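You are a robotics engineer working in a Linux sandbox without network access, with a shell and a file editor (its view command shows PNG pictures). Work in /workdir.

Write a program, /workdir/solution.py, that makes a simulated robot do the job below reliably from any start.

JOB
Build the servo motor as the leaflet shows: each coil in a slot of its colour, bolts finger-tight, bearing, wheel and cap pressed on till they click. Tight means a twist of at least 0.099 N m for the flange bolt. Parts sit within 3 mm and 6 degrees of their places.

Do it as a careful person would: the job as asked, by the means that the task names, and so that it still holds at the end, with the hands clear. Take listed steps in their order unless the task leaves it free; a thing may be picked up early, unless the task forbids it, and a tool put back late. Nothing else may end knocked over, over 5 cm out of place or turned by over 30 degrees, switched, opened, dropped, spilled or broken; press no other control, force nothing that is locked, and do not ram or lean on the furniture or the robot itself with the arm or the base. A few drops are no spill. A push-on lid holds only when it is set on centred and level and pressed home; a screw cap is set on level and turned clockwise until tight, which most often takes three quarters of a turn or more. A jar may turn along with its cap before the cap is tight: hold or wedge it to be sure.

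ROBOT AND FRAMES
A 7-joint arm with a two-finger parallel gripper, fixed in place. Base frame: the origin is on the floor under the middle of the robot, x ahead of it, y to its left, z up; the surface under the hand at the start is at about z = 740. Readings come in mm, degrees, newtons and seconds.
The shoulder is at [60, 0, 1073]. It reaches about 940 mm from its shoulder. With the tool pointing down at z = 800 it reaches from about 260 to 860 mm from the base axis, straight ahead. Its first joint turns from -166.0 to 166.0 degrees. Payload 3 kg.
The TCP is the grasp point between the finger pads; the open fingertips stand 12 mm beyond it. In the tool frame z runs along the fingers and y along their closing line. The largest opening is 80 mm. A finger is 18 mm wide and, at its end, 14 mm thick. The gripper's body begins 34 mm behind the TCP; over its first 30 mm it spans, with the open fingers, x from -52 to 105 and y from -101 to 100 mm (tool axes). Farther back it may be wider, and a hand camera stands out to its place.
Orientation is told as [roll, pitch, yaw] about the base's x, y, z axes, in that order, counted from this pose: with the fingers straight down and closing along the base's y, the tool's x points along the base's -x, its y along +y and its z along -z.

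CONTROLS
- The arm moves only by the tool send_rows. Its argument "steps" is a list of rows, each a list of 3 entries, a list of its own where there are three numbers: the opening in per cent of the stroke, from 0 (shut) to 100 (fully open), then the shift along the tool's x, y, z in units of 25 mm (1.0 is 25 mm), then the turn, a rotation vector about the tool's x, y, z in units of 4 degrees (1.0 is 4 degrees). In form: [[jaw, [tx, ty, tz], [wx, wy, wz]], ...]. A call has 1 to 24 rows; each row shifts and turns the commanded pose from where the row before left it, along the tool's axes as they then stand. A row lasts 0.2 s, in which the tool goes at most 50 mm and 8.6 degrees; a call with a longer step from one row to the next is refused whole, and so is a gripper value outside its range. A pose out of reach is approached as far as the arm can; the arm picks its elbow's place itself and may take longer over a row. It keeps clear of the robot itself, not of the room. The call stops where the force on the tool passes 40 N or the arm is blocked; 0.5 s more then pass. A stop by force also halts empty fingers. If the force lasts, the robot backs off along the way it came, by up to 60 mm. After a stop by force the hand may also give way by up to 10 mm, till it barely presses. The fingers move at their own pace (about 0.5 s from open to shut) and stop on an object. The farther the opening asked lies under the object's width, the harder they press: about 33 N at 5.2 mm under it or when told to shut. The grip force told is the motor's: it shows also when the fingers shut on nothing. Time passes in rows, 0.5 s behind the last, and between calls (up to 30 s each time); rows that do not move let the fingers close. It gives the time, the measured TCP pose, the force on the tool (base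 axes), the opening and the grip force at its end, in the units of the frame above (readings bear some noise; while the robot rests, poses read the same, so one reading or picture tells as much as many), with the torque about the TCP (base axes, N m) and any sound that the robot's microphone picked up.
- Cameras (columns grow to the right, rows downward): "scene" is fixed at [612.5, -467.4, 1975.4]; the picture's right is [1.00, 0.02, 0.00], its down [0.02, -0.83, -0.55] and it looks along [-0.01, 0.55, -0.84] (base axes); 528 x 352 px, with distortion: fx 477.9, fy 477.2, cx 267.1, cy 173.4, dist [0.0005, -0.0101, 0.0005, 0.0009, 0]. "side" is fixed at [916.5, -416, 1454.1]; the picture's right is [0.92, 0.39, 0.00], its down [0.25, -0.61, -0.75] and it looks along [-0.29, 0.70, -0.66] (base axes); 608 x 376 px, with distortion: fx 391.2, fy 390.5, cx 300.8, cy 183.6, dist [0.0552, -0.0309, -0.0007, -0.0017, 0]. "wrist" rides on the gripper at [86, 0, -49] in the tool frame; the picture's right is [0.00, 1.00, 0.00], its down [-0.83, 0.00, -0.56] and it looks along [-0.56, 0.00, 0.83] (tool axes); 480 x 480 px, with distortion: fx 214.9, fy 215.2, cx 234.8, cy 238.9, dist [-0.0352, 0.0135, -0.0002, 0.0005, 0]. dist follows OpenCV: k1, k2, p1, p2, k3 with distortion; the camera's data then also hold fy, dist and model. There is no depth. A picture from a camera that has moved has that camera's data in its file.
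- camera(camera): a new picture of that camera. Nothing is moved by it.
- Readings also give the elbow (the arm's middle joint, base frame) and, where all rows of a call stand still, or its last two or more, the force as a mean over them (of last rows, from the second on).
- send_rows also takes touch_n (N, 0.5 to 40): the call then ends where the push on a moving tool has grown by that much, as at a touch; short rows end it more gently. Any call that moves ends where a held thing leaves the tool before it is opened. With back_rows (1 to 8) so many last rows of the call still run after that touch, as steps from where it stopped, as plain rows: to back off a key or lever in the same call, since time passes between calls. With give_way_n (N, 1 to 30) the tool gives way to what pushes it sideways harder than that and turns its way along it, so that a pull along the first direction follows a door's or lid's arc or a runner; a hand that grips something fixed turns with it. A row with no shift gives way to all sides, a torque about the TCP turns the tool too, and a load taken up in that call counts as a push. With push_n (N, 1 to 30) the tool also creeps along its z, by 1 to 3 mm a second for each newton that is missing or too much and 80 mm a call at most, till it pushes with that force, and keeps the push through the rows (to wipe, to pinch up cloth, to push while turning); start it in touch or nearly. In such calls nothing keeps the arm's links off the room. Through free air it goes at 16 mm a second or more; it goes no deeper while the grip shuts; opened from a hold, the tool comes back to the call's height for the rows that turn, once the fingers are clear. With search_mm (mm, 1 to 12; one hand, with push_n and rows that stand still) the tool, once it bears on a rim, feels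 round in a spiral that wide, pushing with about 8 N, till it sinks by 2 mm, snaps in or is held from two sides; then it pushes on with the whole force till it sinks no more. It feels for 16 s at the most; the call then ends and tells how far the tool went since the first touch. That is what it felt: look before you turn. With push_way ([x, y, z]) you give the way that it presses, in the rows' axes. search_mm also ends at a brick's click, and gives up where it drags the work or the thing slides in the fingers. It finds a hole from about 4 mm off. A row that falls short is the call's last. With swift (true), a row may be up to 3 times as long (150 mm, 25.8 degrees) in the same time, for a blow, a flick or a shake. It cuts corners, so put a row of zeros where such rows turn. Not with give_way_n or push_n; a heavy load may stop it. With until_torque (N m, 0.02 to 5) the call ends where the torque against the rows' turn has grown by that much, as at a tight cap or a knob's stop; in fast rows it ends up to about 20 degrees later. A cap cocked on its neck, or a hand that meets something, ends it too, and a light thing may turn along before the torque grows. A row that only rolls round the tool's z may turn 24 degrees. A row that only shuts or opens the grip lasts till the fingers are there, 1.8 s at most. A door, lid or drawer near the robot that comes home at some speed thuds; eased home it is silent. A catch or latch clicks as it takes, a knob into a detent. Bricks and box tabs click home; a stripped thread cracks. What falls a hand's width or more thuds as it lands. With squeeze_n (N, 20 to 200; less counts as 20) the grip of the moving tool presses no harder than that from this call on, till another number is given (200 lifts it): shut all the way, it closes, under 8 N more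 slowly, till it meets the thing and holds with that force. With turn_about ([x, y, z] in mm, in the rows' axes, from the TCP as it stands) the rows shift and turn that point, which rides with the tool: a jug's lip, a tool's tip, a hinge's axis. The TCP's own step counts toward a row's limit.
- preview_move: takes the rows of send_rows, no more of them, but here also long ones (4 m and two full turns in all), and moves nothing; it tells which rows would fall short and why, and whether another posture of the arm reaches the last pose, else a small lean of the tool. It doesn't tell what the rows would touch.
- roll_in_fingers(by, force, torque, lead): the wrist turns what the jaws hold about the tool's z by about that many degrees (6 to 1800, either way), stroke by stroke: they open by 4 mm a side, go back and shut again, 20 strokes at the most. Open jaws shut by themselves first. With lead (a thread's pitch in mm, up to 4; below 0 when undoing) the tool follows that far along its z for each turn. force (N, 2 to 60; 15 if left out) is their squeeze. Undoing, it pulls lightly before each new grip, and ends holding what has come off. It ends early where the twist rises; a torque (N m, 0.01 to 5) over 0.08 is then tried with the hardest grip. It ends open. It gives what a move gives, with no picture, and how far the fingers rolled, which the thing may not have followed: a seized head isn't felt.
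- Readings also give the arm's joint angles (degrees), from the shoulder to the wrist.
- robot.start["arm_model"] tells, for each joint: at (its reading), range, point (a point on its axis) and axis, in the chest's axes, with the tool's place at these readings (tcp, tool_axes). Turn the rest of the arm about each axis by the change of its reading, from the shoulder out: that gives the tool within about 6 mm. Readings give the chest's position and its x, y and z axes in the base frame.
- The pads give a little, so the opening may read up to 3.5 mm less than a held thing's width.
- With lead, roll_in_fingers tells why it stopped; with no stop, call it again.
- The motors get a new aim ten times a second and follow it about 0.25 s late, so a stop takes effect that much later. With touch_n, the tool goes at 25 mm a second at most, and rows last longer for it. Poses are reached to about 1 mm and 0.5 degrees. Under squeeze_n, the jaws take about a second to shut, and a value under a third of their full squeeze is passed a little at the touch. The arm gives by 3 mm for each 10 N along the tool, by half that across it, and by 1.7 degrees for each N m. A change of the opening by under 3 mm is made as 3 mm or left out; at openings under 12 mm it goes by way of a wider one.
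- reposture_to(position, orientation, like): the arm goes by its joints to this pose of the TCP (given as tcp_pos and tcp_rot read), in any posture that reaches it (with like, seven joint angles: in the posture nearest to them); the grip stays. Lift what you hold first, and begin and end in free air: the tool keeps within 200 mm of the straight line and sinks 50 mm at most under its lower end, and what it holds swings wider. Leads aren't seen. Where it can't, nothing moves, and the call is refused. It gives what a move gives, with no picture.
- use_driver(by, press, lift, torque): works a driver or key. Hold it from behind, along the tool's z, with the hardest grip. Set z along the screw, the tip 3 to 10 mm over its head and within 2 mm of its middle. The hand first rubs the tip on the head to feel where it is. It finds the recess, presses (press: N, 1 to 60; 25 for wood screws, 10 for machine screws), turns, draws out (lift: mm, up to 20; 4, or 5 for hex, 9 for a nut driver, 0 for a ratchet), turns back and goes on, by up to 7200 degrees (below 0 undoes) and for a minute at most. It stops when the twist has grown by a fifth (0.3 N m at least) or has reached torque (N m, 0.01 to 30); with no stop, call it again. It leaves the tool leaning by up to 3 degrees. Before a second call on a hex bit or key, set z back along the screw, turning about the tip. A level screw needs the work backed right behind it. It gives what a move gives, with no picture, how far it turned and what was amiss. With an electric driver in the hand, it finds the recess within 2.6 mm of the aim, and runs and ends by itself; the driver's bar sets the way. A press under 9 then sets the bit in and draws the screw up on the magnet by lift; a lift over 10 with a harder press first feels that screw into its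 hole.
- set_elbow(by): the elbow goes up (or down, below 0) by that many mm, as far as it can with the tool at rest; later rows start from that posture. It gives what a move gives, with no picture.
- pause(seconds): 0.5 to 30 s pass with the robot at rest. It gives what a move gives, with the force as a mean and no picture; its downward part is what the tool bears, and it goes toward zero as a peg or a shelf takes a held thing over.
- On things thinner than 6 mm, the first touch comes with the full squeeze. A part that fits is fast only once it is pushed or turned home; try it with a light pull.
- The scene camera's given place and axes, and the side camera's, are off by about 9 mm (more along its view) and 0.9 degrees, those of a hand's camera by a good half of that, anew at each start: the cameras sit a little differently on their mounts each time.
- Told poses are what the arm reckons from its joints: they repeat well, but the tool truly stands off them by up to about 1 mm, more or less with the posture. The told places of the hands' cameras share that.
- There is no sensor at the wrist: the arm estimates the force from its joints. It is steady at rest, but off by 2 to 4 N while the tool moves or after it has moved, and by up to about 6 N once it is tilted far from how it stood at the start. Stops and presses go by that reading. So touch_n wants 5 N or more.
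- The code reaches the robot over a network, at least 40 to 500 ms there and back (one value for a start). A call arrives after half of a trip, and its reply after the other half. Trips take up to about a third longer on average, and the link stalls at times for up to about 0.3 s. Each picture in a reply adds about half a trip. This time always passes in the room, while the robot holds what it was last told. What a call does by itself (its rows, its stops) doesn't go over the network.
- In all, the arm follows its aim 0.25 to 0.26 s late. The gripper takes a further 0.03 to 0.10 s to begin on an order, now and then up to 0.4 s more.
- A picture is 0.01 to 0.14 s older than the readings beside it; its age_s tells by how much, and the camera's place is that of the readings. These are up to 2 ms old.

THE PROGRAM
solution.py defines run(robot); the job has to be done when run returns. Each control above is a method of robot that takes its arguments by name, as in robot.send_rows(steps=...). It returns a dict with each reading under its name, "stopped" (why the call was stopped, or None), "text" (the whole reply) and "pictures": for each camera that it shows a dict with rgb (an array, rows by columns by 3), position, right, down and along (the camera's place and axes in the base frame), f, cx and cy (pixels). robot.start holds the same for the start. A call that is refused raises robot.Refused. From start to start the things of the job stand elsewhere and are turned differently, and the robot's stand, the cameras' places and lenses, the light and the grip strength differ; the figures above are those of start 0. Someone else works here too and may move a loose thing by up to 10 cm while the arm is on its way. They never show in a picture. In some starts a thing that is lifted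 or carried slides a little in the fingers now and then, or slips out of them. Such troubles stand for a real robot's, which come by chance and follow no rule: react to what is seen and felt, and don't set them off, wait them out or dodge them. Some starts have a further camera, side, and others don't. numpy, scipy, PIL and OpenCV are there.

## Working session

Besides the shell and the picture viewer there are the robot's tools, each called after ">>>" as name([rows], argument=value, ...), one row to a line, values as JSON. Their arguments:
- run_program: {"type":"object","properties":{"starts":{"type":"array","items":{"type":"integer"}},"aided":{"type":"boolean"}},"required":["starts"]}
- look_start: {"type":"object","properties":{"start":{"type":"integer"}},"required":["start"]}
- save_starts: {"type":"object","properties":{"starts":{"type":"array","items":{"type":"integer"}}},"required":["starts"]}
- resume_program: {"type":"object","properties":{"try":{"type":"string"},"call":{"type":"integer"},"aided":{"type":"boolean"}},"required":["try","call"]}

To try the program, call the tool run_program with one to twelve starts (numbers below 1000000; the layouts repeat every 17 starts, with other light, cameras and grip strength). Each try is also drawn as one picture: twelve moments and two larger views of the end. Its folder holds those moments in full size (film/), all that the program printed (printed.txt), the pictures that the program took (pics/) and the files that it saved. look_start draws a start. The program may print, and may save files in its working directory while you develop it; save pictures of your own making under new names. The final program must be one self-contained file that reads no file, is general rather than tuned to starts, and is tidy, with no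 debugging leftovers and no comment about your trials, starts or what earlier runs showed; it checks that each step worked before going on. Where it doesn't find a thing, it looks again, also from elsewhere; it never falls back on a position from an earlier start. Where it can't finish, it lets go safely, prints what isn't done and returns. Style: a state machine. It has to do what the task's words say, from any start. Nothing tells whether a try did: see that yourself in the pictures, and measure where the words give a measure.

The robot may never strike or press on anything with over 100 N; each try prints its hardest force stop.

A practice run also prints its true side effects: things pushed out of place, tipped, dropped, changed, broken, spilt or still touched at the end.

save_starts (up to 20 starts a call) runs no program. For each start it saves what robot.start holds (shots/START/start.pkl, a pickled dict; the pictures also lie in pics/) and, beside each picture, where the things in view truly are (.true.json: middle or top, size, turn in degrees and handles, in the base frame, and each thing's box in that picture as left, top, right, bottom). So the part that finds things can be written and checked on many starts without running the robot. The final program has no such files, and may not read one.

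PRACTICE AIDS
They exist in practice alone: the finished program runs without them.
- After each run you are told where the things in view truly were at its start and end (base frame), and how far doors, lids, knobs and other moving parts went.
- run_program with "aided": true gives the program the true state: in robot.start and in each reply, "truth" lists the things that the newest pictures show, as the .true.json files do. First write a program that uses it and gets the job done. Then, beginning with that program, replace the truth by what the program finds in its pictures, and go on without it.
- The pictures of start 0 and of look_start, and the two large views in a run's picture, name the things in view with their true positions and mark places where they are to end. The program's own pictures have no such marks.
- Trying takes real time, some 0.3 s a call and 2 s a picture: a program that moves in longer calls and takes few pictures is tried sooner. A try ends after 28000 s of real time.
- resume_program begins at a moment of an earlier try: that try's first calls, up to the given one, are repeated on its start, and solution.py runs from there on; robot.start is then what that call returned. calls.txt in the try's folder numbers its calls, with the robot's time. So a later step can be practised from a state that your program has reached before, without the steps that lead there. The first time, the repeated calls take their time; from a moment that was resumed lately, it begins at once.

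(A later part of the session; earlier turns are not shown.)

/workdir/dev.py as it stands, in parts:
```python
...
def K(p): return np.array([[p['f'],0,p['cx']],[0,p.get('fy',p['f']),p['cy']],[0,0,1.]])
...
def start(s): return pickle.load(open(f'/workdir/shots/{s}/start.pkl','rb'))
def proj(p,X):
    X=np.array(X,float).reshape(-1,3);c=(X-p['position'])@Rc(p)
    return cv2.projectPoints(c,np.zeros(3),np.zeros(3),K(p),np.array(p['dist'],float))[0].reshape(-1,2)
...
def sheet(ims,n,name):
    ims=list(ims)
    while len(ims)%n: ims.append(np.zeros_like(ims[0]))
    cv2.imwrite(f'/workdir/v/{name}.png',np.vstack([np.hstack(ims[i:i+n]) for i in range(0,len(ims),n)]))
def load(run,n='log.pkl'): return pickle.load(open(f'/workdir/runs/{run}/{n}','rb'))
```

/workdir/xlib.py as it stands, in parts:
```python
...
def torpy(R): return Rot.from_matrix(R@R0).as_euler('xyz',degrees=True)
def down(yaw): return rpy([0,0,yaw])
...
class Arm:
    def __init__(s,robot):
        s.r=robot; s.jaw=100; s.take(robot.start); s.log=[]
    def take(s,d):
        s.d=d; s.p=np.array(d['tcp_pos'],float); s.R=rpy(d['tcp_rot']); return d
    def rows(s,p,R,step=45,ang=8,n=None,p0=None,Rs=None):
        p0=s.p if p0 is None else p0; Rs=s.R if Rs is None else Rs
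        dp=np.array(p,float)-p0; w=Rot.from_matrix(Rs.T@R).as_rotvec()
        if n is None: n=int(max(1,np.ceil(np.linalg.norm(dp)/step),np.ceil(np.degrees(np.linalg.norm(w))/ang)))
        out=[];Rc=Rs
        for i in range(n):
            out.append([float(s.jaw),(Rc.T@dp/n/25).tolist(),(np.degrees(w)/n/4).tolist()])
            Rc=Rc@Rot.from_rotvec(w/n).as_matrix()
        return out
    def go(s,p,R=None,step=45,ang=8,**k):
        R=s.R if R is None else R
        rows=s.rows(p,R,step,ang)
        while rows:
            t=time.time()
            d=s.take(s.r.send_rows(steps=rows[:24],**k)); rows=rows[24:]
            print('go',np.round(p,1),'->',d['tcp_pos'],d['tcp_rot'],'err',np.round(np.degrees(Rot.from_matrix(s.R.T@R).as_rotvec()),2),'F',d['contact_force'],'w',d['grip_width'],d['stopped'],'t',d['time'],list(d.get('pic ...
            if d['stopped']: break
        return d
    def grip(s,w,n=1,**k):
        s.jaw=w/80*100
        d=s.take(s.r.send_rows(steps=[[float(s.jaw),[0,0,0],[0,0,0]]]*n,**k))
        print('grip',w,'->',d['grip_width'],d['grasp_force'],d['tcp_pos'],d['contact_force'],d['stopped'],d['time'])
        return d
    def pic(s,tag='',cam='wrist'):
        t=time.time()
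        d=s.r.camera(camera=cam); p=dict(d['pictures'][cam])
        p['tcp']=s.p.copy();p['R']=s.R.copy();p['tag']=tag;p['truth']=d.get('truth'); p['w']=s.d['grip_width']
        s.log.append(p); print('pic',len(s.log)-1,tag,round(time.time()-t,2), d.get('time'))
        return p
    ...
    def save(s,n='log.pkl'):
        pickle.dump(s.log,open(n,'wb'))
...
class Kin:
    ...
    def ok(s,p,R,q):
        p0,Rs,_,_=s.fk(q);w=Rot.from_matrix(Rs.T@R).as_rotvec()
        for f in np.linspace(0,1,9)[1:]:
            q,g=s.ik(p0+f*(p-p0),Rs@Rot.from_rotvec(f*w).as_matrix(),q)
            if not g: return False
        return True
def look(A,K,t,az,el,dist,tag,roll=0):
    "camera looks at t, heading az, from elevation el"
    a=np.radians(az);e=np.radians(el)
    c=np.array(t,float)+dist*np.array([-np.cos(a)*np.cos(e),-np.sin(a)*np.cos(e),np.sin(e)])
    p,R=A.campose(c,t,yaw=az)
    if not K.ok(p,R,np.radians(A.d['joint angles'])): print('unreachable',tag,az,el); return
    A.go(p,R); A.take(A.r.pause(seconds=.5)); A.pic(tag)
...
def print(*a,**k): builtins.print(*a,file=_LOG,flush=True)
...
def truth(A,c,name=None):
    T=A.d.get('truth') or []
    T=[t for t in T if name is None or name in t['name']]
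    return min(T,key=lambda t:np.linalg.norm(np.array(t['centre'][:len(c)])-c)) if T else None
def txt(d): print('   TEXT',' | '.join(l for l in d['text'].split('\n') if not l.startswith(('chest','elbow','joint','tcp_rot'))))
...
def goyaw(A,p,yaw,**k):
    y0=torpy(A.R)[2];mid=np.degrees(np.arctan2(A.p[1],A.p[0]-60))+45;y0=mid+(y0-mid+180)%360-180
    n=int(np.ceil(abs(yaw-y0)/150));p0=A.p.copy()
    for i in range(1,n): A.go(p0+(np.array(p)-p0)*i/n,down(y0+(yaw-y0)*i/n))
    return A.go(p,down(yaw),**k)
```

```bash
cd /workdir
python3 - <<'EOF'
s=open('/workdir/xlib.py').read()
s=s.replace("s.r=robot; s.jaw=100; s.take(robot.start); s.log=[]","s.r=robot; s.take(robot.start); s.jaw=min(100,s.d['grip_width']/.8) if s.d['grasp_force']<10 else 0; s.log=[]; s.sync()\n    def sync(s): s.cp=s.p.copy();s.cR=s.R.copy()")
s=s.replace("p0=s.p if p0 is None else p0; Rs=s.R if Rs is None else Rs","p0=s.cp; Rs=s.cR")
s=s.replace("R=s.R if R is None else R\n","R=s.cR if R is None else R\n")
s=s.replace("            if d['stopped']: break\n        return d","            if d['stopped']: break\n        s.cp=np.array(p,float);s.cR=R\n        if d['stopped'] or np.linalg.norm(s.cp-s.p)>4: s.sync()\n        return d")
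open('/workdir/xlib.py','w').write(s)
EOF
cat > e4.py <<'EOF'
M=np.array([601.0,318.3,740])
def tl(yaw,tilt): return down(yaw)@Rot.from_rotvec([0,-np.radians(tilt),0]).as_matrix()
def mintilt(A,K,p,yaw):
    for t in range(0,50,3):
        if K.ok(np.array(p)+[0,0,40],tl(yaw,t),np.radians(A.d['joint angles'])) and K.ok(np.array(p,float),tl(yaw,t),np.radians(A.d['joint angles'])): return t+3 if t else 0
def run(robot):
    A=Arm(robot);K=Kin(ST)
    goyaw(A,[539,412,920],19)
    for i in range(8):
        A.go([539,412,900],down(19));A.go([539,412,920],down(19))
    A.jaw=40
    A.go([539,412,830],down(19));A.pic('pre');A.go([539,412,798]);A.grip(0);A.go([539,412,910],step=15);A.pic('held')
    print(truth(A,[536,447],'yellow'))
    P=M+37.7*np.array([np.cos(np.radians(95)),np.sin(np.radians(95)),0])
    A.go(P+[0,0,170],down(5));txt(A.go(P+[0,0,100],step=10,touch_n=8));print(truth(A,P[:2],'coil'));A.grip(30,2);A.go(A.p+[0,0,60]);A.pic('out')
    print('== ring')
    c=np.array([714,410,740.]);u=np.array([-np.cos(np.radians(35)),-np.sin(np.radians(35)),0]);g=c+33.75*u+[0,0,18]
    A.jaw=38;A.go(g+[0,0,150],down(125));A.go(g+[0,0,30]);A.pic('pre');A.go(g,step=15);txt(A.grip(0));A.go(g+[0,0,140]);A.pic('ringheld');print(truth(A,c,'ring'))
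    g=M+33.75*u
    A.go(g+[0,0,150]);A.pic('ringabove');print(truth(A,c,'ring'))
    txt(A.go(g+[0,0,115],step=5,touch_n=8));A.pic('ringin');print(truth(A,c,'ring'));A.grip(24,2);A.go(A.p+[0,0,60]);A.pic('out');print(truth(A,c,'ring'))
    print('== rotor')
    c=np.array([873,292,740.]);g=c+[0,0,118];A.jaw=50;A.go([700,300,950],down(20));t=mintilt(A,K,g,20);print('tilt',t)
    R=tl(20,t);A.go(g-R[:,2]*50,R);A.pic('pre');A.go(g,step=15);txt(A.grip(0));A.go(g+[0,0,25],step=15);A.pic('rotorheld');print(truth(A,c,'rotor'))
    A.go([780,290,1000]);A.go(M+[0,0,260]);txt(A.take(robot.pause(seconds=1)));A.pic('rotorabove');print(truth(A,c,'rotor'))
    for z in (200,170,150,130,115):
        d=A.go(M+[0,0,z],step=5,touch_n=10);txt(d);A.pic('rotorin');print(truth(A,c,'rotor'))
        if d['stopped']:break
    A.grip(30,2);A.go(A.p-R[:,2]*60);A.pic('out');print(truth(A,c,'rotor'))
    A.save()
EOF
python3 -c "
from dev import *
d=start(0);print('ST=',repr({k:d[k] for k in ('arm_model','chest position')}))" > st0.py
cat xlib.py st0.py e4.py > solution.py
```

```text
(no output)
```

>>> resume_program(try="004_start0", call=164, aided=true)

```text
start 0: the program ran to its end; ended at 240 s after 64 calls; force stops 3, the hardest at 45 N; side effects: none; picture: runs/005_start0/film.png
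truly, at the start (base frame, mm): red coil middle [539.0, 412.0, 771.0], turned 109.0 degrees; yellow coil middle [359.0, 252.0, 771.0], turned -91.0 degrees; blue coil middle [252.0, 390.0, 771.0], turned 40.0 degrees; red coil middle [353.0, 674.0, 771.0], turned 42.0 degrees; yellow coil middle [536.0, 447.0, 772.0], turned -45.0 degrees; blue coil middle [392.0, 505.0, 774.0], turned 51.0 degrees; red coil middle [223.0, 598.0, 771.0], turned 149.0 degrees; yellow coil middle [527.0, 227.0, 771.0], turned 136.0 degrees; blue coil middle [489.0, 594.0, 771.0], turned -49.0 degrees; servo rotor middle [873.0, 292.0, 810.0], turned -6.0 degrees; busbar ring middle [714.0, 410.0, 747.0], turned 64.0 degrees; rear housing middle [946.0, 93.0, 766.0], turned 6.0 degrees; sealed bearing middle [777.0, 123.0, 745.0], turned -57.0 degrees; flange bolt middle [177.0, 467.0, 746.0], turned -151.0 degrees; flange bolt middle [613.0, 160.0, 746.0], turned -30.0 degrees; flange bolt middle [450.0, 319.0, 746.0], turned 20.0 degrees
truly, at the end (base frame, mm): red coil middle [539.0, 412.0, 771.0], turned 109.0 degrees; yellow coil middle [575.0, 345.0, 823.0], turned 135.0 degrees; blue coil middle [564.0, 321.0, 823.0], turned 175.0 degrees; red coil middle [570.0, 296.0, 823.0], turned -145.0 degrees; yellow coil middle [536.0, 447.0, 772.0], turned -45.0 degrees; blue coil middle [622.0, 348.0, 823.0], turned 55.0 degrees; red coil middle [635.0, 303.0, 823.0], turned -25.0 degrees; yellow coil middle [591.0, 282.0, 823.0], turned -105.0 degrees; blue coil middle [617.0, 284.0, 823.0], turned -65.0 degrees; servo rotor middle [601.0, 318.0, 826.0], turned -7.0 degrees; busbar ring middle [714.0, 410.0, 747.0], turned 64.0 degrees; rear housing middle [946.0, 93.0, 766.0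], turned 6.0 degrees; sealed bearing middle [777.0, 123.0, 745.0], turned -57.0 degrees; flange bolt middle [177.0, 467.0, 746.0], turned -151.0 degrees; flange bolt middle [613.0, 160.0, 746.0], turned -30.0 degrees; flange bolt middle [450.0, 319.0, 746.0], turned 20.0 degrees
```

```bash
cd /workdir; ls runs; cut -c1-230 runs/005*/log.txt | sed 's/go //; s/err \[[^]]*\]//; s/None t//; s/.size.: .[^]]*.,//' | grep -v ^pic
```

```text
002_start0
003_start0
003_start17
003_start34
004_start0
005_start0
[539 412 920] -> [539.3, 412.7, 919.0] [-0.2, -0.1, 18.7]  F [-1.6, 0.5, -2.2] w 30.4  171.9 [] 2.85
[539 412 900] -> [538.1, 412.3, 899.1] [-0.2, -0.1, 18.9]  F [0.1, -1.0, -0.3] w 30.4  172.7 [] 0.64
[539 412 920] -> [538.3, 411.9, 919.3] [-0.2, -0.1, 18.9]  F [0.1, 0.9, -1.5] w 30.4  173.5 [] 1.34
[539 412 900] -> [538.3, 412.5, 898.8] [-0.2, -0.1, 18.9]  F [0.3, -1.1, 0.3] w 30.4  174.3 [] 0.7
[539 412 920] -> [538.4, 412.4, 919.0] [-0.2, -0.1, 19.0]  F [-0.1, 0.8, -1.3] w 30.4  175.1 [] 0.69
[539 412 900] -> [538.8, 412.8, 899.4] [-0.2, -0.1, 18.9]  F [2.9, -0.7, -0.4] w 30.4  176.0 [] 0.76
[539 412 920] -> [538.3, 412.4, 918.3] [-0.2, -0.1, 18.9]  F [-0.3, -1.8, -1.8] w 30.4  176.8 [] 0.71
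[539 412 900] -> [538.3, 412.3, 899.8] [-0.2, -0.1, 18.9]  F [1.4, -0.6, 0.7] w 30.4  177.6 [] 0.69
[539 412 920] -> [538.3, 412.3, 918.8] [-0.2, -0.1, 18.9]  F [1.1, -1.5, -1.5] w 30.4  178.4 [] 0.67
[539 412 900] -> [538.7, 412.5, 899.4] [-0.2, -0.1, 18.9]  F [0.2, -1.6, -0.7] w 30.4  179.2 [] 0.68
[539 412 920] -> [538.4, 412.4, 919.1] [-0.2, -0.1, 19.0]  F [-0.6, 0.0, -2.0] w 30.4  180.0 [] 0.68
[539 412 900] -> [539.3, 412.4, 899.1] [-0.2, -0.1, 18.9]  F [-1.4, -1.2, 0.2] w 30.4  180.8 [] 0.68
[539 412 920] -> [538.7, 411.9, 918.9] [-0.2, -0.1, 18.9]  F [1.1, -1.0, -2.8] w 30.4  181.6 [] 0.69
[539 412 900] -> [538.8, 412.7, 899.3] [-0.2, -0.1, 18.9]  F [0.4, -1.1, -1.0] w 30.4  182.4 [] 0.59
[539 412 920] -> [538.6, 411.9, 918.8] [-0.2, -0.1, 18.9]  F [-0.7, 0.1, -2.9] w 30.4  183.2 [] 1.28
[539 412 900] -> [539.0, 412.6, 899.1] [-0.2, -0.1, 18.9]  F [0.5, -1.4, -1.5] w 30.4  184.0 [] 0.72
[539 412 920] -> [538.1, 412.1, 919.0] [-0.2, -0.1, 18.9]  F [1.4, -1.1, -2.0] w 30.4  184.8 [] 0.61
[539 412 830] -> [539.0, 412.4, 829.7] [-0.1, -0.1, 18.9]  F [0.1, 0.0, -0.3] w 30.4  185.8 [] 1.02
[539 412 798] -> [540.9, 413.0, 816.6] [-2.2, -1.0, 18.4]  F [-0.1, -1.4, 1.0] w 30.4 stopped in row 1: the force on the tool passed its limit at 40 N (the readings are from after the stop); the commanded
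grip 0 -> 0.0 23.6 [541.4, 413.4, 816.8] [-2.4, -1.7, 3.4] None 187.9
[539 412 910] -> [539.4, 411.0, 909.4] [-1.5, -0.7, 18.4]  F [0.8, 0.3, -1.8] w 0.0  189.9 [] 1.46
{'name': 'yellow coil', 'centre': [536.0, 447.0, 772.0],  'yaw': -45.0, 'tilt': 21, 'foot_top_z': [740.0, 804.0]}
[597.7 355.9 910. ] -> [599.2, 354.9, 907.9] [0.8, 0.6, 5.3]  F [-1.0, -1.1, -0.5] w 0.0  191.0 [] 0.8
[597.7 355.9 840. ] -> [599.0, 355.8, 848.3] [0.7, 0.5, 5.4]  F [0.5, -1.9, -0.4] w 0.0 stopped in row 7: the force on the tool changed by as much as was asked; the commanded pose now lies on the row's line,
   TEXT time: 194.6 | tcp_pos: [599.0, 355.8, 848.3] | contact_force: [0.5, -1.9, -0.4] | moment: [0.05, -0.05, -0.16] | grip_width: 0.0 | grasp_force: 23.8 | stops so far: 1, the hardest at 40 N | stopped in row 7: the force on t
{'name': 'yellow coil', 'centre': [575.0, 345.0, 823.0],  'yaw': 135.0, 'tilt': 0, 'foot_top_z': [792.0, 853.0]}
grip 30 -> 30.0 0.0 [599.0, 355.8, 848.2] [1.0, -0.6, -2.1] None 195.8
[599.  355.8 908.2] -> [598.1, 355.1, 907.6] [0.7, 0.4, 5.4]  F [0.8, -0.4, -0.8] w 30.0  196.8 [] 0.72
== ring
[686.4 390.6 908. ] -> [684.8, 389.9, 907.7] [-0.1, 0.4, 124.8]  F [1.1, 0.0, -2.7] w 30.0  200.5 [] 2.88
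[686.4 390.6 788. ] -> [686.0, 390.7, 818.8] [0.2, 0.3, 124.6]  F [-0.2, -0.6, 1.0] w 30.0 stopped in row 3: the force on the tool passed its limit at 40 N (the readings are from after the stop); the command
[686.4 390.6 758. ] -> [686.4, 392.1, 816.3] [2.3, 0.0, 124.6]  F [-0.5, -1.0, -0.1] w 30.0 stopped in row 4: the force on the tool passed its limit at 45 N (the readings are from after the stop); the comman
grip 0 -> 0.0 25.2 [686.5, 392.2, 816.8] [-0.4, -1.5, 0.4] None 204.3
   TEXT time: 204.3 | tcp_pos: [686.5, 392.2, 816.8] | contact_force: [-0.4, -1.5, 0.4] | mean force: [-0.15, -1.34, 0.5] | moment: [-0.05, 0.15, -0.05] | grip_width: 0.0 | grasp_force: 25.2 | stops so far: 3, the hardest at 45 N
[686.4 390.6 898. ] -> [685.7, 389.7, 897.0] [1.5, 0.0, 124.6]  F [0.1, 0.1, -1.1] w 0.0  205.3 [] 1.08
{'name': 'busbar ring', 'centre': [714.0, 410.0, 747.0],  'yaw': 64.0, 'tilt': 0, 'foot_top_z': [740.0, 754.0]}
[573.4 298.9 890. ] -> [572.9, 297.9, 886.8] [1.5, 0.0, 124.6]  F [1.9, -0.6, -0.6] w 0.0  207.6 [] 1.29
{'name': 'busbar ring', 'centre': [714.0, 410.0, 747.0],  'yaw': 64.0, 'tilt': 0, 'foot_top_z': [740.0, 754.0]}
[573.4 298.9 855. ] -> [573.8, 298.5, 865.0] [1.6, 0.0, 124.6]  F [-0.6, -1.4, 1.9] w 0.0 stopped in row 6: the force on the tool changed by as much as was asked; the commanded pose now lies on the row's lin
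   TEXT time: 209.6 | tcp_pos: [573.8, 298.5, 865.0] | contact_force: [-0.6, -1.4, 1.9] | moment: [0.05, -0.05, 0.0] | grip_width: 0.0 | grasp_force: 25.4 | stops so far: 3, the hardest at 45 N | stopped in row 6: the force on the
{'name': 'busbar ring', 'centre': [714.0, 410.0, 747.0],  'yaw': 64.0, 'tilt': 0, 'foot_top_z': [740.0, 754.0]}
grip 24 -> 24.2 0.1 [573.8, 298.5, 865.0] [0.3, -1.7, 0.5] None 211.0
[573.8 298.5 925. ] -> [573.4, 298.6, 925.0] [1.5, 0.0, 124.6]  F [0.6, -1.3, -1.6] w 24.2  212.0 [] 0.89
{'name': 'busbar ring', 'centre': [714.0, 410.0, 747.0],  'yaw': 64.0, 'tilt': 0, 'foot_top_z': [740.0, 754.0]}
== rotor
[700 300 950] -> [699.6, 299.5, 950.3] [0.2, -0.1, 20.1]  F [-0.3, -1.1, -1.4] w 40.2  216.3 [] 2.86
tilt 21
[856.2 285.9 904.7] -> [855.4, 285.5, 905.7] [0.0, -20.8, 20.1]  F [1.7, 0.2, -1.0] w 40.2  218.7 [] 2.12
[873. 292. 858.] -> [872.0, 291.5, 857.5] [0.0, -20.8, 20.1]  F [-0.2, -1.4, -2.5] w 40.2  221.0 [] 1.53
grip 0 -> 15.6 32.9 [872.0, 291.5, 857.7] [-0.2, -1.6, -2.6] None 222.0
   TEXT time: 222.0 | tcp_pos: [872.0, 291.5, 857.7] | contact_force: [-0.2, -1.6, -2.6] | mean force: [-0.17, -1.58, -2.45] | moment: [0.01, -0.09, 0.29] | grip_width: 15.6 | grasp_force: 32.9 | stops so far: 3, the hardest at 45
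[873. 292. 883.] -> [872.1, 291.9, 883.6] [-0.2, -21.0, 20.2]  F [0.4, -2.2, -8.3] w 15.6  223.8 [] 1.86
{'name': 'servo rotor', 'centre': [874.0, 293.0, 836.0],  'yaw': -6.0, 'tilt': 1, 'foot_top_z': [765.0, 907.0]}
[ 780  290 1000] -> [778.7, 289.2, 999.0] [-0.2, -20.8, 20.2]  F [-0.2, -0.6, -7.9] w 15.6  225.3 [] 1.97
[ 601.   318.3 1000. ] -> [599.7, 317.8, 1000.4] [-0.2, -20.9, 20.2]  F [0.7, -2.9, -8.1] w 15.6  226.9 [] 2.16
   TEXT time: 228.5 | tcp_pos: [599.8, 318.3, 1000.5] | contact_force: [-0.1, -1.9, -8.3] | mean force: [0.11, -2.1, -7.95] | moment: [0.13, 0.06, 0.36] | grip_width: 15.6 | grasp_force: 32.8 | stops so far: 3, the hardest at 45 N
{'name': 'servo rotor', 'centre': [601.0, 319.0, 953.0],  'yaw': -6.0, 'tilt': 0, 'foot_top_z': [882.0, 1024.0]}
[601.  318.3 940. ] -> [600.7, 318.3, 940.8] [-0.2, -21.0, 20.2]  F [0.7, -1.4, -8.1] w 15.6  231.7 [] 3.17
   TEXT time: 231.7 | tcp_pos: [600.7, 318.3, 940.8] | contact_force: [0.7, -1.4, -8.1] | moment: [0.09, 0.15, 0.2] | grip_width: 15.6 | grasp_force: 32.6 | stops so far: 3, the hardest at 45 N
{'name': 'servo rotor', 'centre': [602.0, 319.0, 893.0],  'yaw': -6.0, 'tilt': 0, 'foot_top_z': [823.0, 964.0]}
[601.  318.3 910. ] -> [600.4, 318.0, 910.5] [-0.2, -21.0, 20.1]  F [1.7, -0.8, -9.9] w 15.6  233.6 [] 2.1
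   TEXT time: 233.6 | tcp_pos: [600.4, 318.0, 910.5] | contact_force: [1.7, -0.8, -9.9] | moment: [0.08, 0.14, 0.34] | grip_width: 15.6 | grasp_force: 33.2 | stops so far: 3, the hardest at 45 N
{'name': 'servo rotor', 'centre': [602.0, 319.0, 863.0],  'yaw': -6.0, 'tilt': 0, 'foot_top_z': [792.0, 934.0]}
[601.  318.3 890. ] -> [600.0, 317.8, 889.4] [-0.2, -21.0, 20.1]  F [0.4, -0.7, -8.9] w 15.6  235.2 [] 1.94
   TEXT time: 235.2 | tcp_pos: [600.0, 317.8, 889.4] | contact_force: [0.4, -0.7, -8.9] | moment: [-0.07, 0.08, 0.26] | grip_width: 15.6 | grasp_force: 33.1 | stops so far: 3, the hardest at 45 N
{'name': 'servo rotor', 'centre': [601.0, 318.0, 842.0],  'yaw': -6.0, 'tilt': 0, 'foot_top_z': [771.0, 913.0]}
[601.  318.3 870. ] -> [600.4, 318.4, 874.2] [-0.2, -20.9, 20.2]  F [-0.8, -2.1, -6.9] w 15.6 stopped in row 4: the force on the tool changed by as much as was asked; the commanded pose now lies on the ro
   TEXT time: 237.1 | tcp_pos: [600.4, 318.4, 874.2] | contact_force: [-0.8, -2.1, -6.9] | moment: [-0.01, 0.12, 0.38] | grip_width: 15.6 | grasp_force: 33.3 | stops so far: 3, the hardest at 45 N | stopped in row 4: the force on 
{'name': 'servo rotor', 'centre': [601.0, 319.0, 827.0],  'yaw': -7.0, 'tilt': 1, 'foot_top_z': [756.0, 898.0]}
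grip 30 -> 30.4 0.0 [600.2, 318.5, 873.0] [0.3, -1.5, -2.0] None 239.2
[580.  311.1 929. ] -> [579.6, 310.6, 927.6] [-0.2, -20.9, 20.2]  F [1.1, -2.9, -1.4] w 30.4  240.2 [] 0.79
{'name': 'servo rotor', 'centre': [601.0, 318.0, 826.0],  'yaw': -7.0, 'tilt': 0, 'foot_top_z': [756.0, 897.0]}
```

```bash
cd /workdir
cat > e5.py <<'EOF'
def run(robot):
    A=Arm(robot);K=Kin(robot.start)
    S=robot.start['pictures']['side'];c=S['position'];a=S['along']
    TL=np.array([746,745,990.]);TR=np.array([1007,435,990.]);BL=np.array([640,641,745.])
    ex=TR-TL;ey=BL-TL
    A.go([500,350,1050],down(40))
    for u,v in [(.25,.35),(.55,.35),(.8,.35),(.8,.6),(.5,.6),(.2,.65)]:
        t=TL+u*ex+v*ey
        look(A,K,t,40,12,165,'leaf')
    A.go([500,200,1100],down(20))
    p=c+a*430;p[2]+=-30
    zt=-S['down']*-1
    y=-a;x=np.cross(y,zt)
    R=np.c_[x,y,zt]
    for ang in (180,90,0):
        Ra=R@Rot.from_rotvec([0,0,np.radians(ang)]).as_matrix()
        try:
            A.take(robot.reposture_to(position=(p+zt*70).tolist(),orientation=torpy(Ra).tolist()));A.sync();print(A.d['text'])
            A.pic('hand','side');A.grip(20);A.pic('hand','side');A.pic('fingers');A.grip(0);A.pic('fingers');A.grip(80);A.pic('fingers')
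        except robot.Refused as e: print('ref',e)
    A.save()
EOF
cat xlib.py e5.py > solution.py
```

```text
(no output)
```

>>> run_program(starts=[0])

```text
start 0: the program ran to its end; ended at 42 s after 47 calls; force stops 0; side effects: none; picture: runs/006_start0/film.png
truly, at the start (base frame, mm): red coil middle [539.0, 412.0, 771.0], turned 109.0 degrees; yellow coil middle [359.0, 252.0, 771.0], turned -91.0 degrees; blue coil middle [252.0, 390.0, 771.0], turned 40.0 degrees; red coil middle [353.0, 674.0, 771.0], turned 42.0 degrees; yellow coil middle [536.0, 447.0, 772.0], turned -45.0 degrees; blue coil middle [392.0, 505.0, 774.0], turned 51.0 degrees; red coil middle [223.0, 598.0, 771.0], turned 149.0 degrees; yellow coil middle [527.0, 227.0, 771.0], turned 136.0 degrees; blue coil middle [489.0, 594.0, 771.0], turned -49.0 degrees; servo rotor middle [873.0, 292.0, 810.0], turned -6.0 degrees; busbar ring middle [714.0, 410.0, 747.0], turned 64.0 degrees; rear housing middle [946.0, 93.0, 766.0], turned 6.0 degrees; sealed bearing middle [777.0, 123.0, 745.0], turned -57.0 degrees; flange bolt middle [177.0, 467.0, 746.0], turned -151.0 degrees; flange bolt middle [613.0, 160.0, 746.0], turned -30.0 degrees; flange bolt middle [450.0, 319.0, 746.0], turned 20.0 degrees
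truly, at the end (base frame, mm): red coil middle [539.0, 412.0, 771.0], turned 109.0 degrees; yellow coil middle [359.0, 252.0, 771.0], turned -91.0 degrees; blue coil middle [252.0, 390.0, 771.0], turned 40.0 degrees; red coil middle [353.0, 674.0, 771.0], turned 42.0 degrees; yellow coil middle [536.0, 447.0, 772.0], turned -45.0 degrees; blue coil middle [392.0, 505.0, 774.0], turned 51.0 degrees; red coil middle [223.0, 598.0, 771.0], turned 149.0 degrees; yellow coil middle [527.0, 227.0, 771.0], turned 136.0 degrees; blue coil middle [489.0, 594.0, 771.0], turned -49.0 degrees; servo rotor middle [873.0, 292.0, 810.0], turned -6.0 degrees; busbar ring middle [714.0, 410.0, 747.0], turned 64.0 degrees; rear housing middle [946.0, 93.0, 766.0], turned 6.0 degrees; sealed bearing middle [777.0, 123.0, 745.0], turned -57.0 degrees; flange bolt middle [177.0, 467.0, 746.0], turned -151.0 degrees; flange bolt middle [613.0, 160.0, 746.0], turned -30.0 degrees; flange bolt middle [450.0, 319.0, 746.0], turned 20.0 degrees
```

```bash
cd /workdir; grep -E "unreach|ref|^joint a|^time" runs/006*/log.txt | cut -c1-200; python3 -c "
from meas import *
L=load('006_start0')
ims=[cv2.resize(p['rgb'][::-1,::-1,::-1][40:400,60:420],(640,640),interpolation=cv2.INTER_CUBIC) for p in L if p['tag']=='leaf']
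sheet(ims,3,'a')
ims=[]
for p in [p for p in L if p['tag']=='hand'][1::2]:
    im=cv2.resize(p['rgb'][:,:,::-1],None,fx=3,fy=3,interpolation=cv2.INTER_CUBIC)
    R=p['R'];ax=0 if abs(R[:,0]@p['along'])<.5 else 1
    for i in range(-100,101,25):
      for z in range(-200,26,25):
        u=proj(p,p['tcp']+R[:,ax]*i+R[:,2]*z)[0]*3+1
        cv2.circle(im,tuple(int(v) for v in u),4 if i==0 or z==0 else 2,(0,0,255) if i>=0 else (255,0,0),-1)
    u=(proj(p,p['tcp'])[0]*3).astype(int)
    ims.append(cv2.getRectSubPix(im,(640,860),(float(u[0]),float(u[1]-330))))
sheet(ims,3,'b')
"
```

```text
time: 23.7
joint angles: [8.3, 31.0, -18.5, 82.8, -33.8, 51.3, -10.9]
time: 30.8
joint angles: [-13.6, 30.4, 10.5, 81.5, -50.4, 57.8, -94.1]
time: 37.7
joint angles: [-31.4, 34.9, 36.1, 80.3, -64.8, 65.6, -179.4]
```

View /workdir/v/a.png

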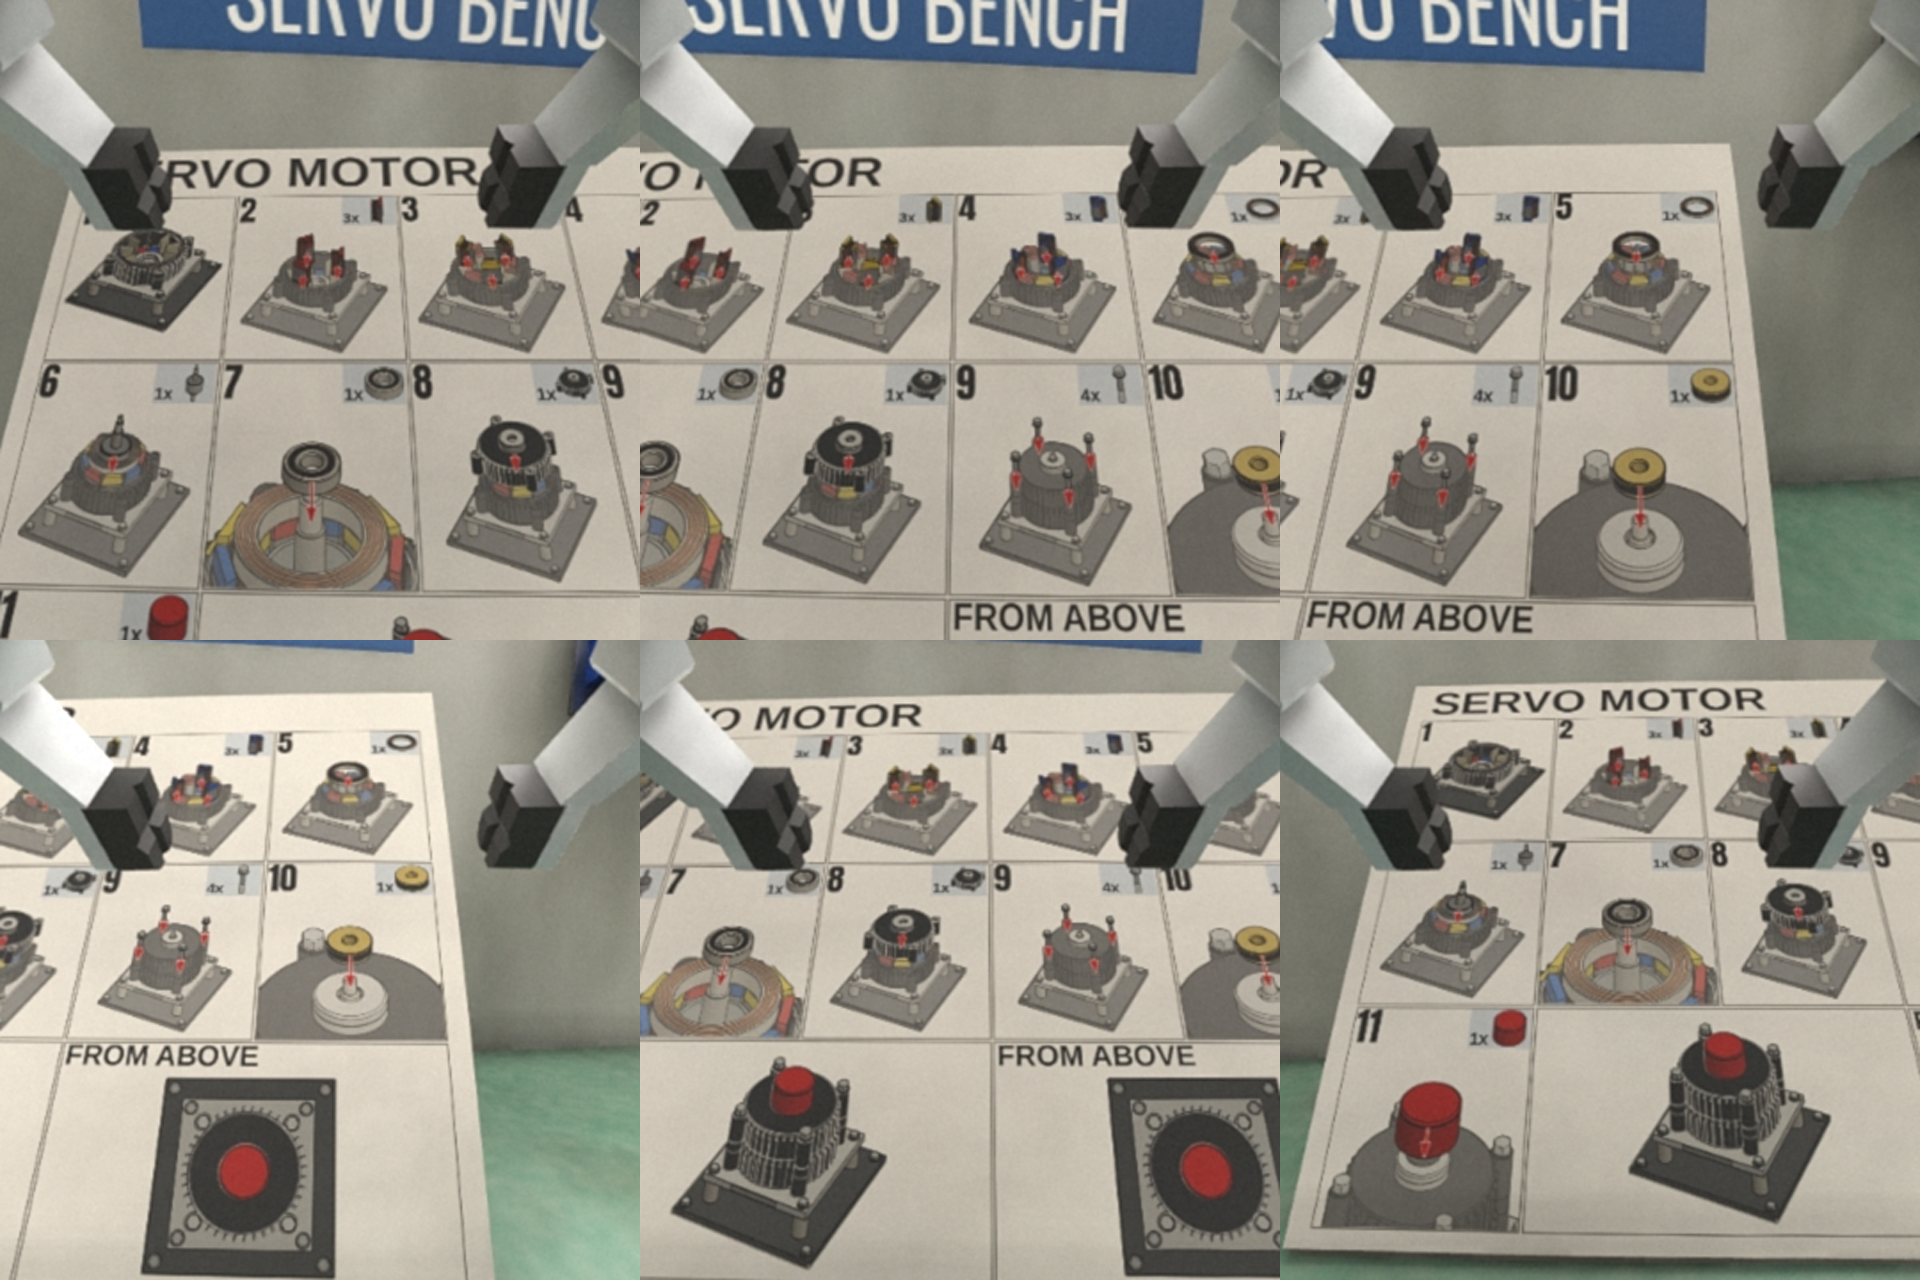

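View /workdir/v/b.png

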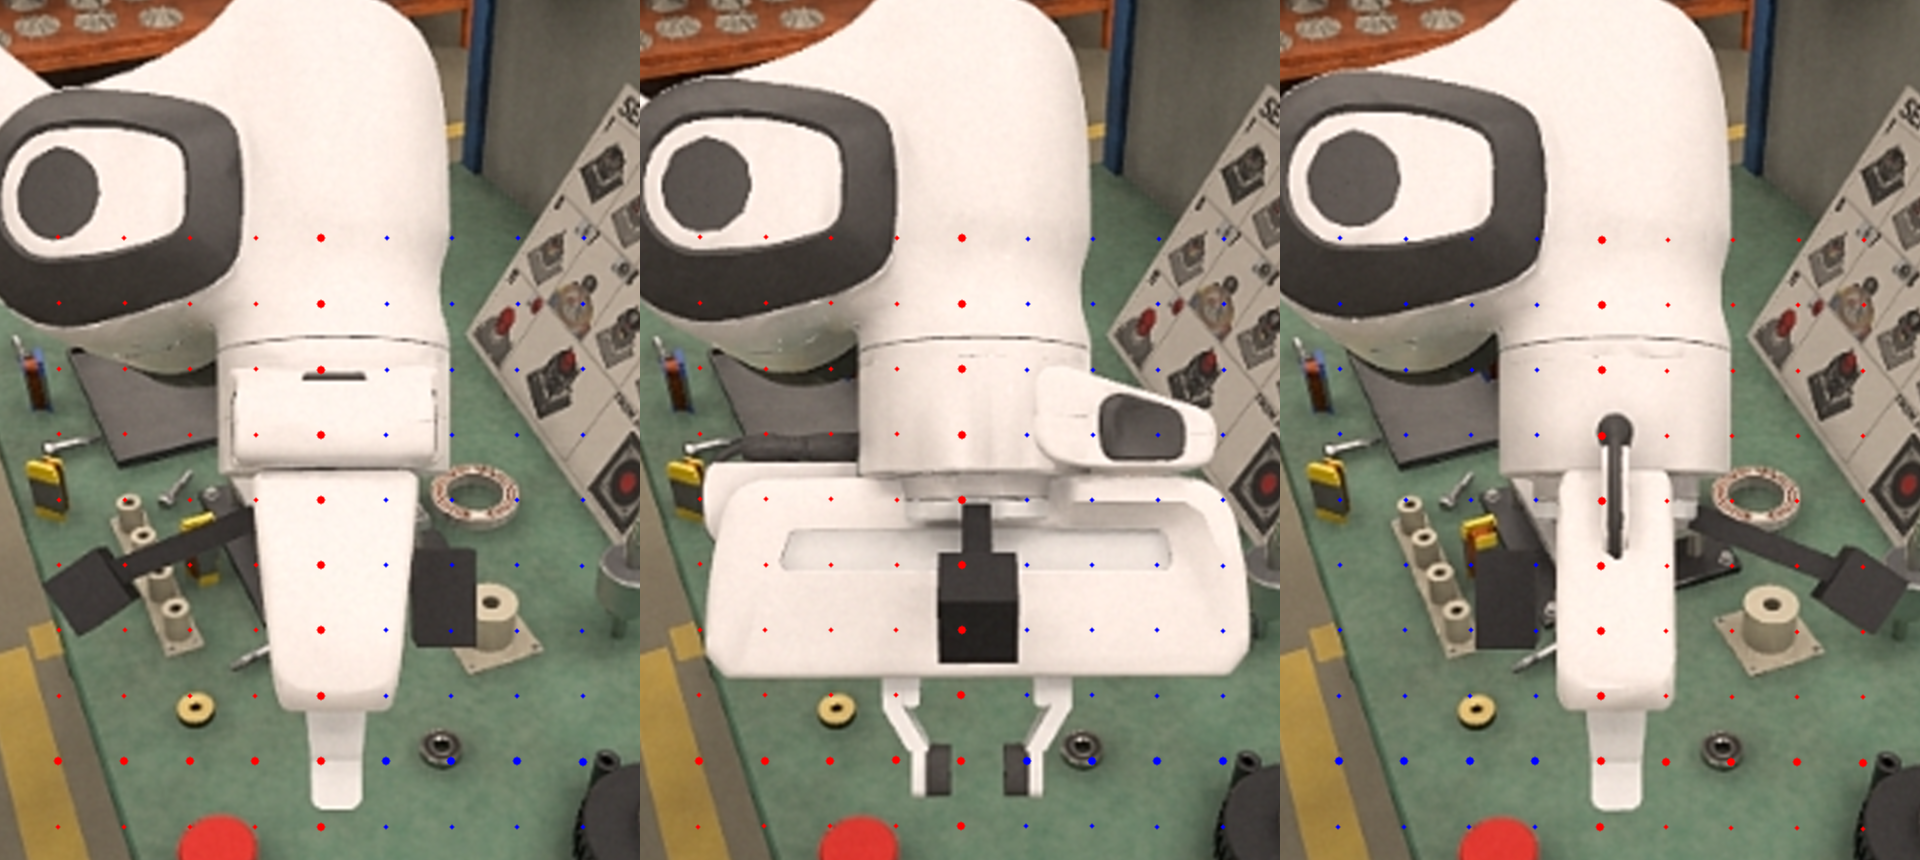

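```bash
cd /workdir
cat > e6.py <<'EOF'
M=np.array([601.0,318.3,740])
def tl(yaw,tilt): return down(yaw)@Rot.from_rotvec([0,-np.radians(tilt),0]).as_matrix()
def mintilt(A,K,p,yaw):
    for t in range(0,50,3):
        if K.ok(np.array(p)+[0,0,40],tl(yaw,t),np.radians(A.d['joint angles'])) and K.ok(np.array(p,float),tl(yaw,t),np.radians(A.d['joint angles'])): return t+3 if t else 0
def push(A,f,n=8,**k):
    way=(A.R.T@[0,0,-1.]).tolist()
    d=A.take(A.r.send_rows(steps=[[float(A.jaw),[0,0,0],[0,0,0]]]*n,push_n=f,push_way=way,**k));A.sync();print('push',f,k);txt(d);return d
def tr(A,name,c=M[:2]):
    t=truth(A,c,name);print('   TRUE',t and (t['name'],t['centre'],t['yaw'],t['tilt']))
def run(robot):
    A=Arm(robot);K=Kin(robot.start)
    print('== rotor')
    c=np.array([873,292,740.]);g=c+[0,0,118];A.jaw=50;A.go([700,300,1000],down(20));R=tl(20,21)
    A.go(g-R[:,2]*50,R);A.go(g,step=15);A.grip(0);A.go(g+[0,0,25],step=15);A.pic('rotorheld')
    A.go([780,290,1000]);A.go(M+[0,0,220]);A.go(M+[0,0,125],step=5,touch_n=10)
    A.grip(30,2);A.go(A.p-R[:,2]*70);A.pic('out');tr(A,'rotor')
    print('== bearing')
    g=np.array([777,123,753.5]);A.jaw=65;A.go(g+[0,0,180],down(20));A.go(g+[0,0,30]);A.go(g,step=15);txt(A.grip(0));A.go(g+[0,0,180]);A.pic('bearheld');tr(A,'bearing')
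    A.go(M+[0,0,180]);A.pic('bearabove');tr(A,'bearing')
    txt(A.go(M+[0,0,130],step=5,touch_n=6));A.pic('bearin');tr(A,'bearing')
    for f in (8,14,20,28): push(A,f);A.pic('bearin');tr(A,'bearing')
    A.grip(45,2);A.go(A.p+[0,0,70]);A.pic('out');tr(A,'bearing')
    print('== rear')
    g=np.array([946,93,740+52.]);A.jaw=85;A.go([760,100,950],down(6));t=mintilt(A,K,g,6);print('tilt',t);R=tl(6,t)
    g[2]+=1
    A.go(g-R[:,2]*50,R);A.pic('pre');A.go(g,step=10,touch_n=10);txt(A.grip(0));A.go(g+[0,0,25],step=15);A.pic('rearheld');tr(A,'rear')
    A.go([800,130,980]);A.go(M+[0,0,225],tl(45,t));txt(A.take(robot.pause(seconds=1)));A.pic('rearabove');tr(A,'rear')
    txt(A.go(M+[0,0,135],step=5,touch_n=8));A.pic('rearin');tr(A,'rear')
    push(A,12);A.pic('rearin');tr(A,'rear')
    A.grip(60,2);A.go(A.p-A.R[:,2]*70);A.pic('out');tr(A,'rear')
    for az in (0,90): look(A,K,M+[0,0,130],az,50,170,'top');look(A,K,M+[0,0,130],az+20,75,170,'top')
    A.save()
EOF
cat xlib.py e6.py > solution.py
cat > lg.sh <<'EOF'
cut -c1-${2:-420} runs/$1*/log.txt | sed 's/go //; s/err \[[^]]*\]//; s/None t//; s/.size.: .[^]]*.,//; s/ \[\] .*//; s/stopped in row \([0-9]*\): the force on the tool changed by as much as was asked.*/TOUCH/; s/| moment: [^|]*//; s/| grasp_force: [^|]*//; s/contact_force/F/;s/tcp_pos//;s/grip_width/w/' | grep -v ^pic
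EOF
```

```text
(no output)
```

>>> run_program(starts=[0], aided=true)

```text
start 0: the program ran to its end; ended at 84 s after 63 calls; force stops 0; side effects: none; picture: runs/007_start0/film.png
truly, at the start (base frame, mm): red coil middle [539.0, 412.0, 771.0], turned 109.0 degrees; yellow coil middle [359.0, 252.0, 771.0], turned -91.0 degrees; blue coil middle [252.0, 390.0, 771.0], turned 40.0 degrees; red coil middle [353.0, 674.0, 771.0], turned 42.0 degrees; yellow coil middle [536.0, 447.0, 772.0], turned -45.0 degrees; blue coil middle [392.0, 505.0, 774.0], turned 51.0 degrees; red coil middle [223.0, 598.0, 771.0], turned 149.0 degrees; yellow coil middle [527.0, 227.0, 771.0], turned 136.0 degrees; blue coil middle [489.0, 594.0, 771.0], turned -49.0 degrees; servo rotor middle [873.0, 292.0, 810.0], turned -6.0 degrees; busbar ring middle [714.0, 410.0, 747.0], turned 64.0 degrees; rear housing middle [946.0, 93.0, 766.0], turned 6.0 degrees; sealed bearing middle [777.0, 123.0, 745.0], turned -57.0 degrees; flange bolt middle [177.0, 467.0, 746.0], turned -151.0 degrees; flange bolt middle [613.0, 160.0, 746.0], turned -30.0 degrees; flange bolt middle [450.0, 319.0, 746.0], turned 20.0 degrees
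truly, at the end (base frame, mm): red coil middle [539.0, 412.0, 771.0], turned 109.0 degrees; yellow coil middle [359.0, 252.0, 771.0], turned -91.0 degrees; blue coil middle [252.0, 390.0, 771.0], turned 40.0 degrees; red coil middle [353.0, 674.0, 771.0], turned 42.0 degrees; yellow coil middle [536.0, 447.0, 772.0], turned -45.0 degrees; blue coil middle [392.0, 505.0, 774.0], turned 51.0 degrees; red coil middle [223.0, 598.0, 771.0], turned 149.0 degrees; yellow coil middle [527.0, 227.0, 771.0], turned 136.0 degrees; blue coil middle [489.0, 594.0, 771.0], turned -49.0 degrees; servo rotor middle [601.0, 318.0, 826.0], turned -7.0 degrees; busbar ring middle [714.0, 410.0, 747.0], turned 64.0 degrees; rear housing middle [601.0, 318.0, 858.0], turned 45.0 degrees; sealed bearing middle [601.0, 318.0, 871.0], turned -56.0 degrees; flange bolt middle [177.0, 467.0, 746.0], turned -151.0 degrees; flange bolt middle [613.0, 160.0, 746.0], turned -30.0 degrees; flange bolt middle [450.0, 319.0, 746.0], turned 20.0 degrees
```

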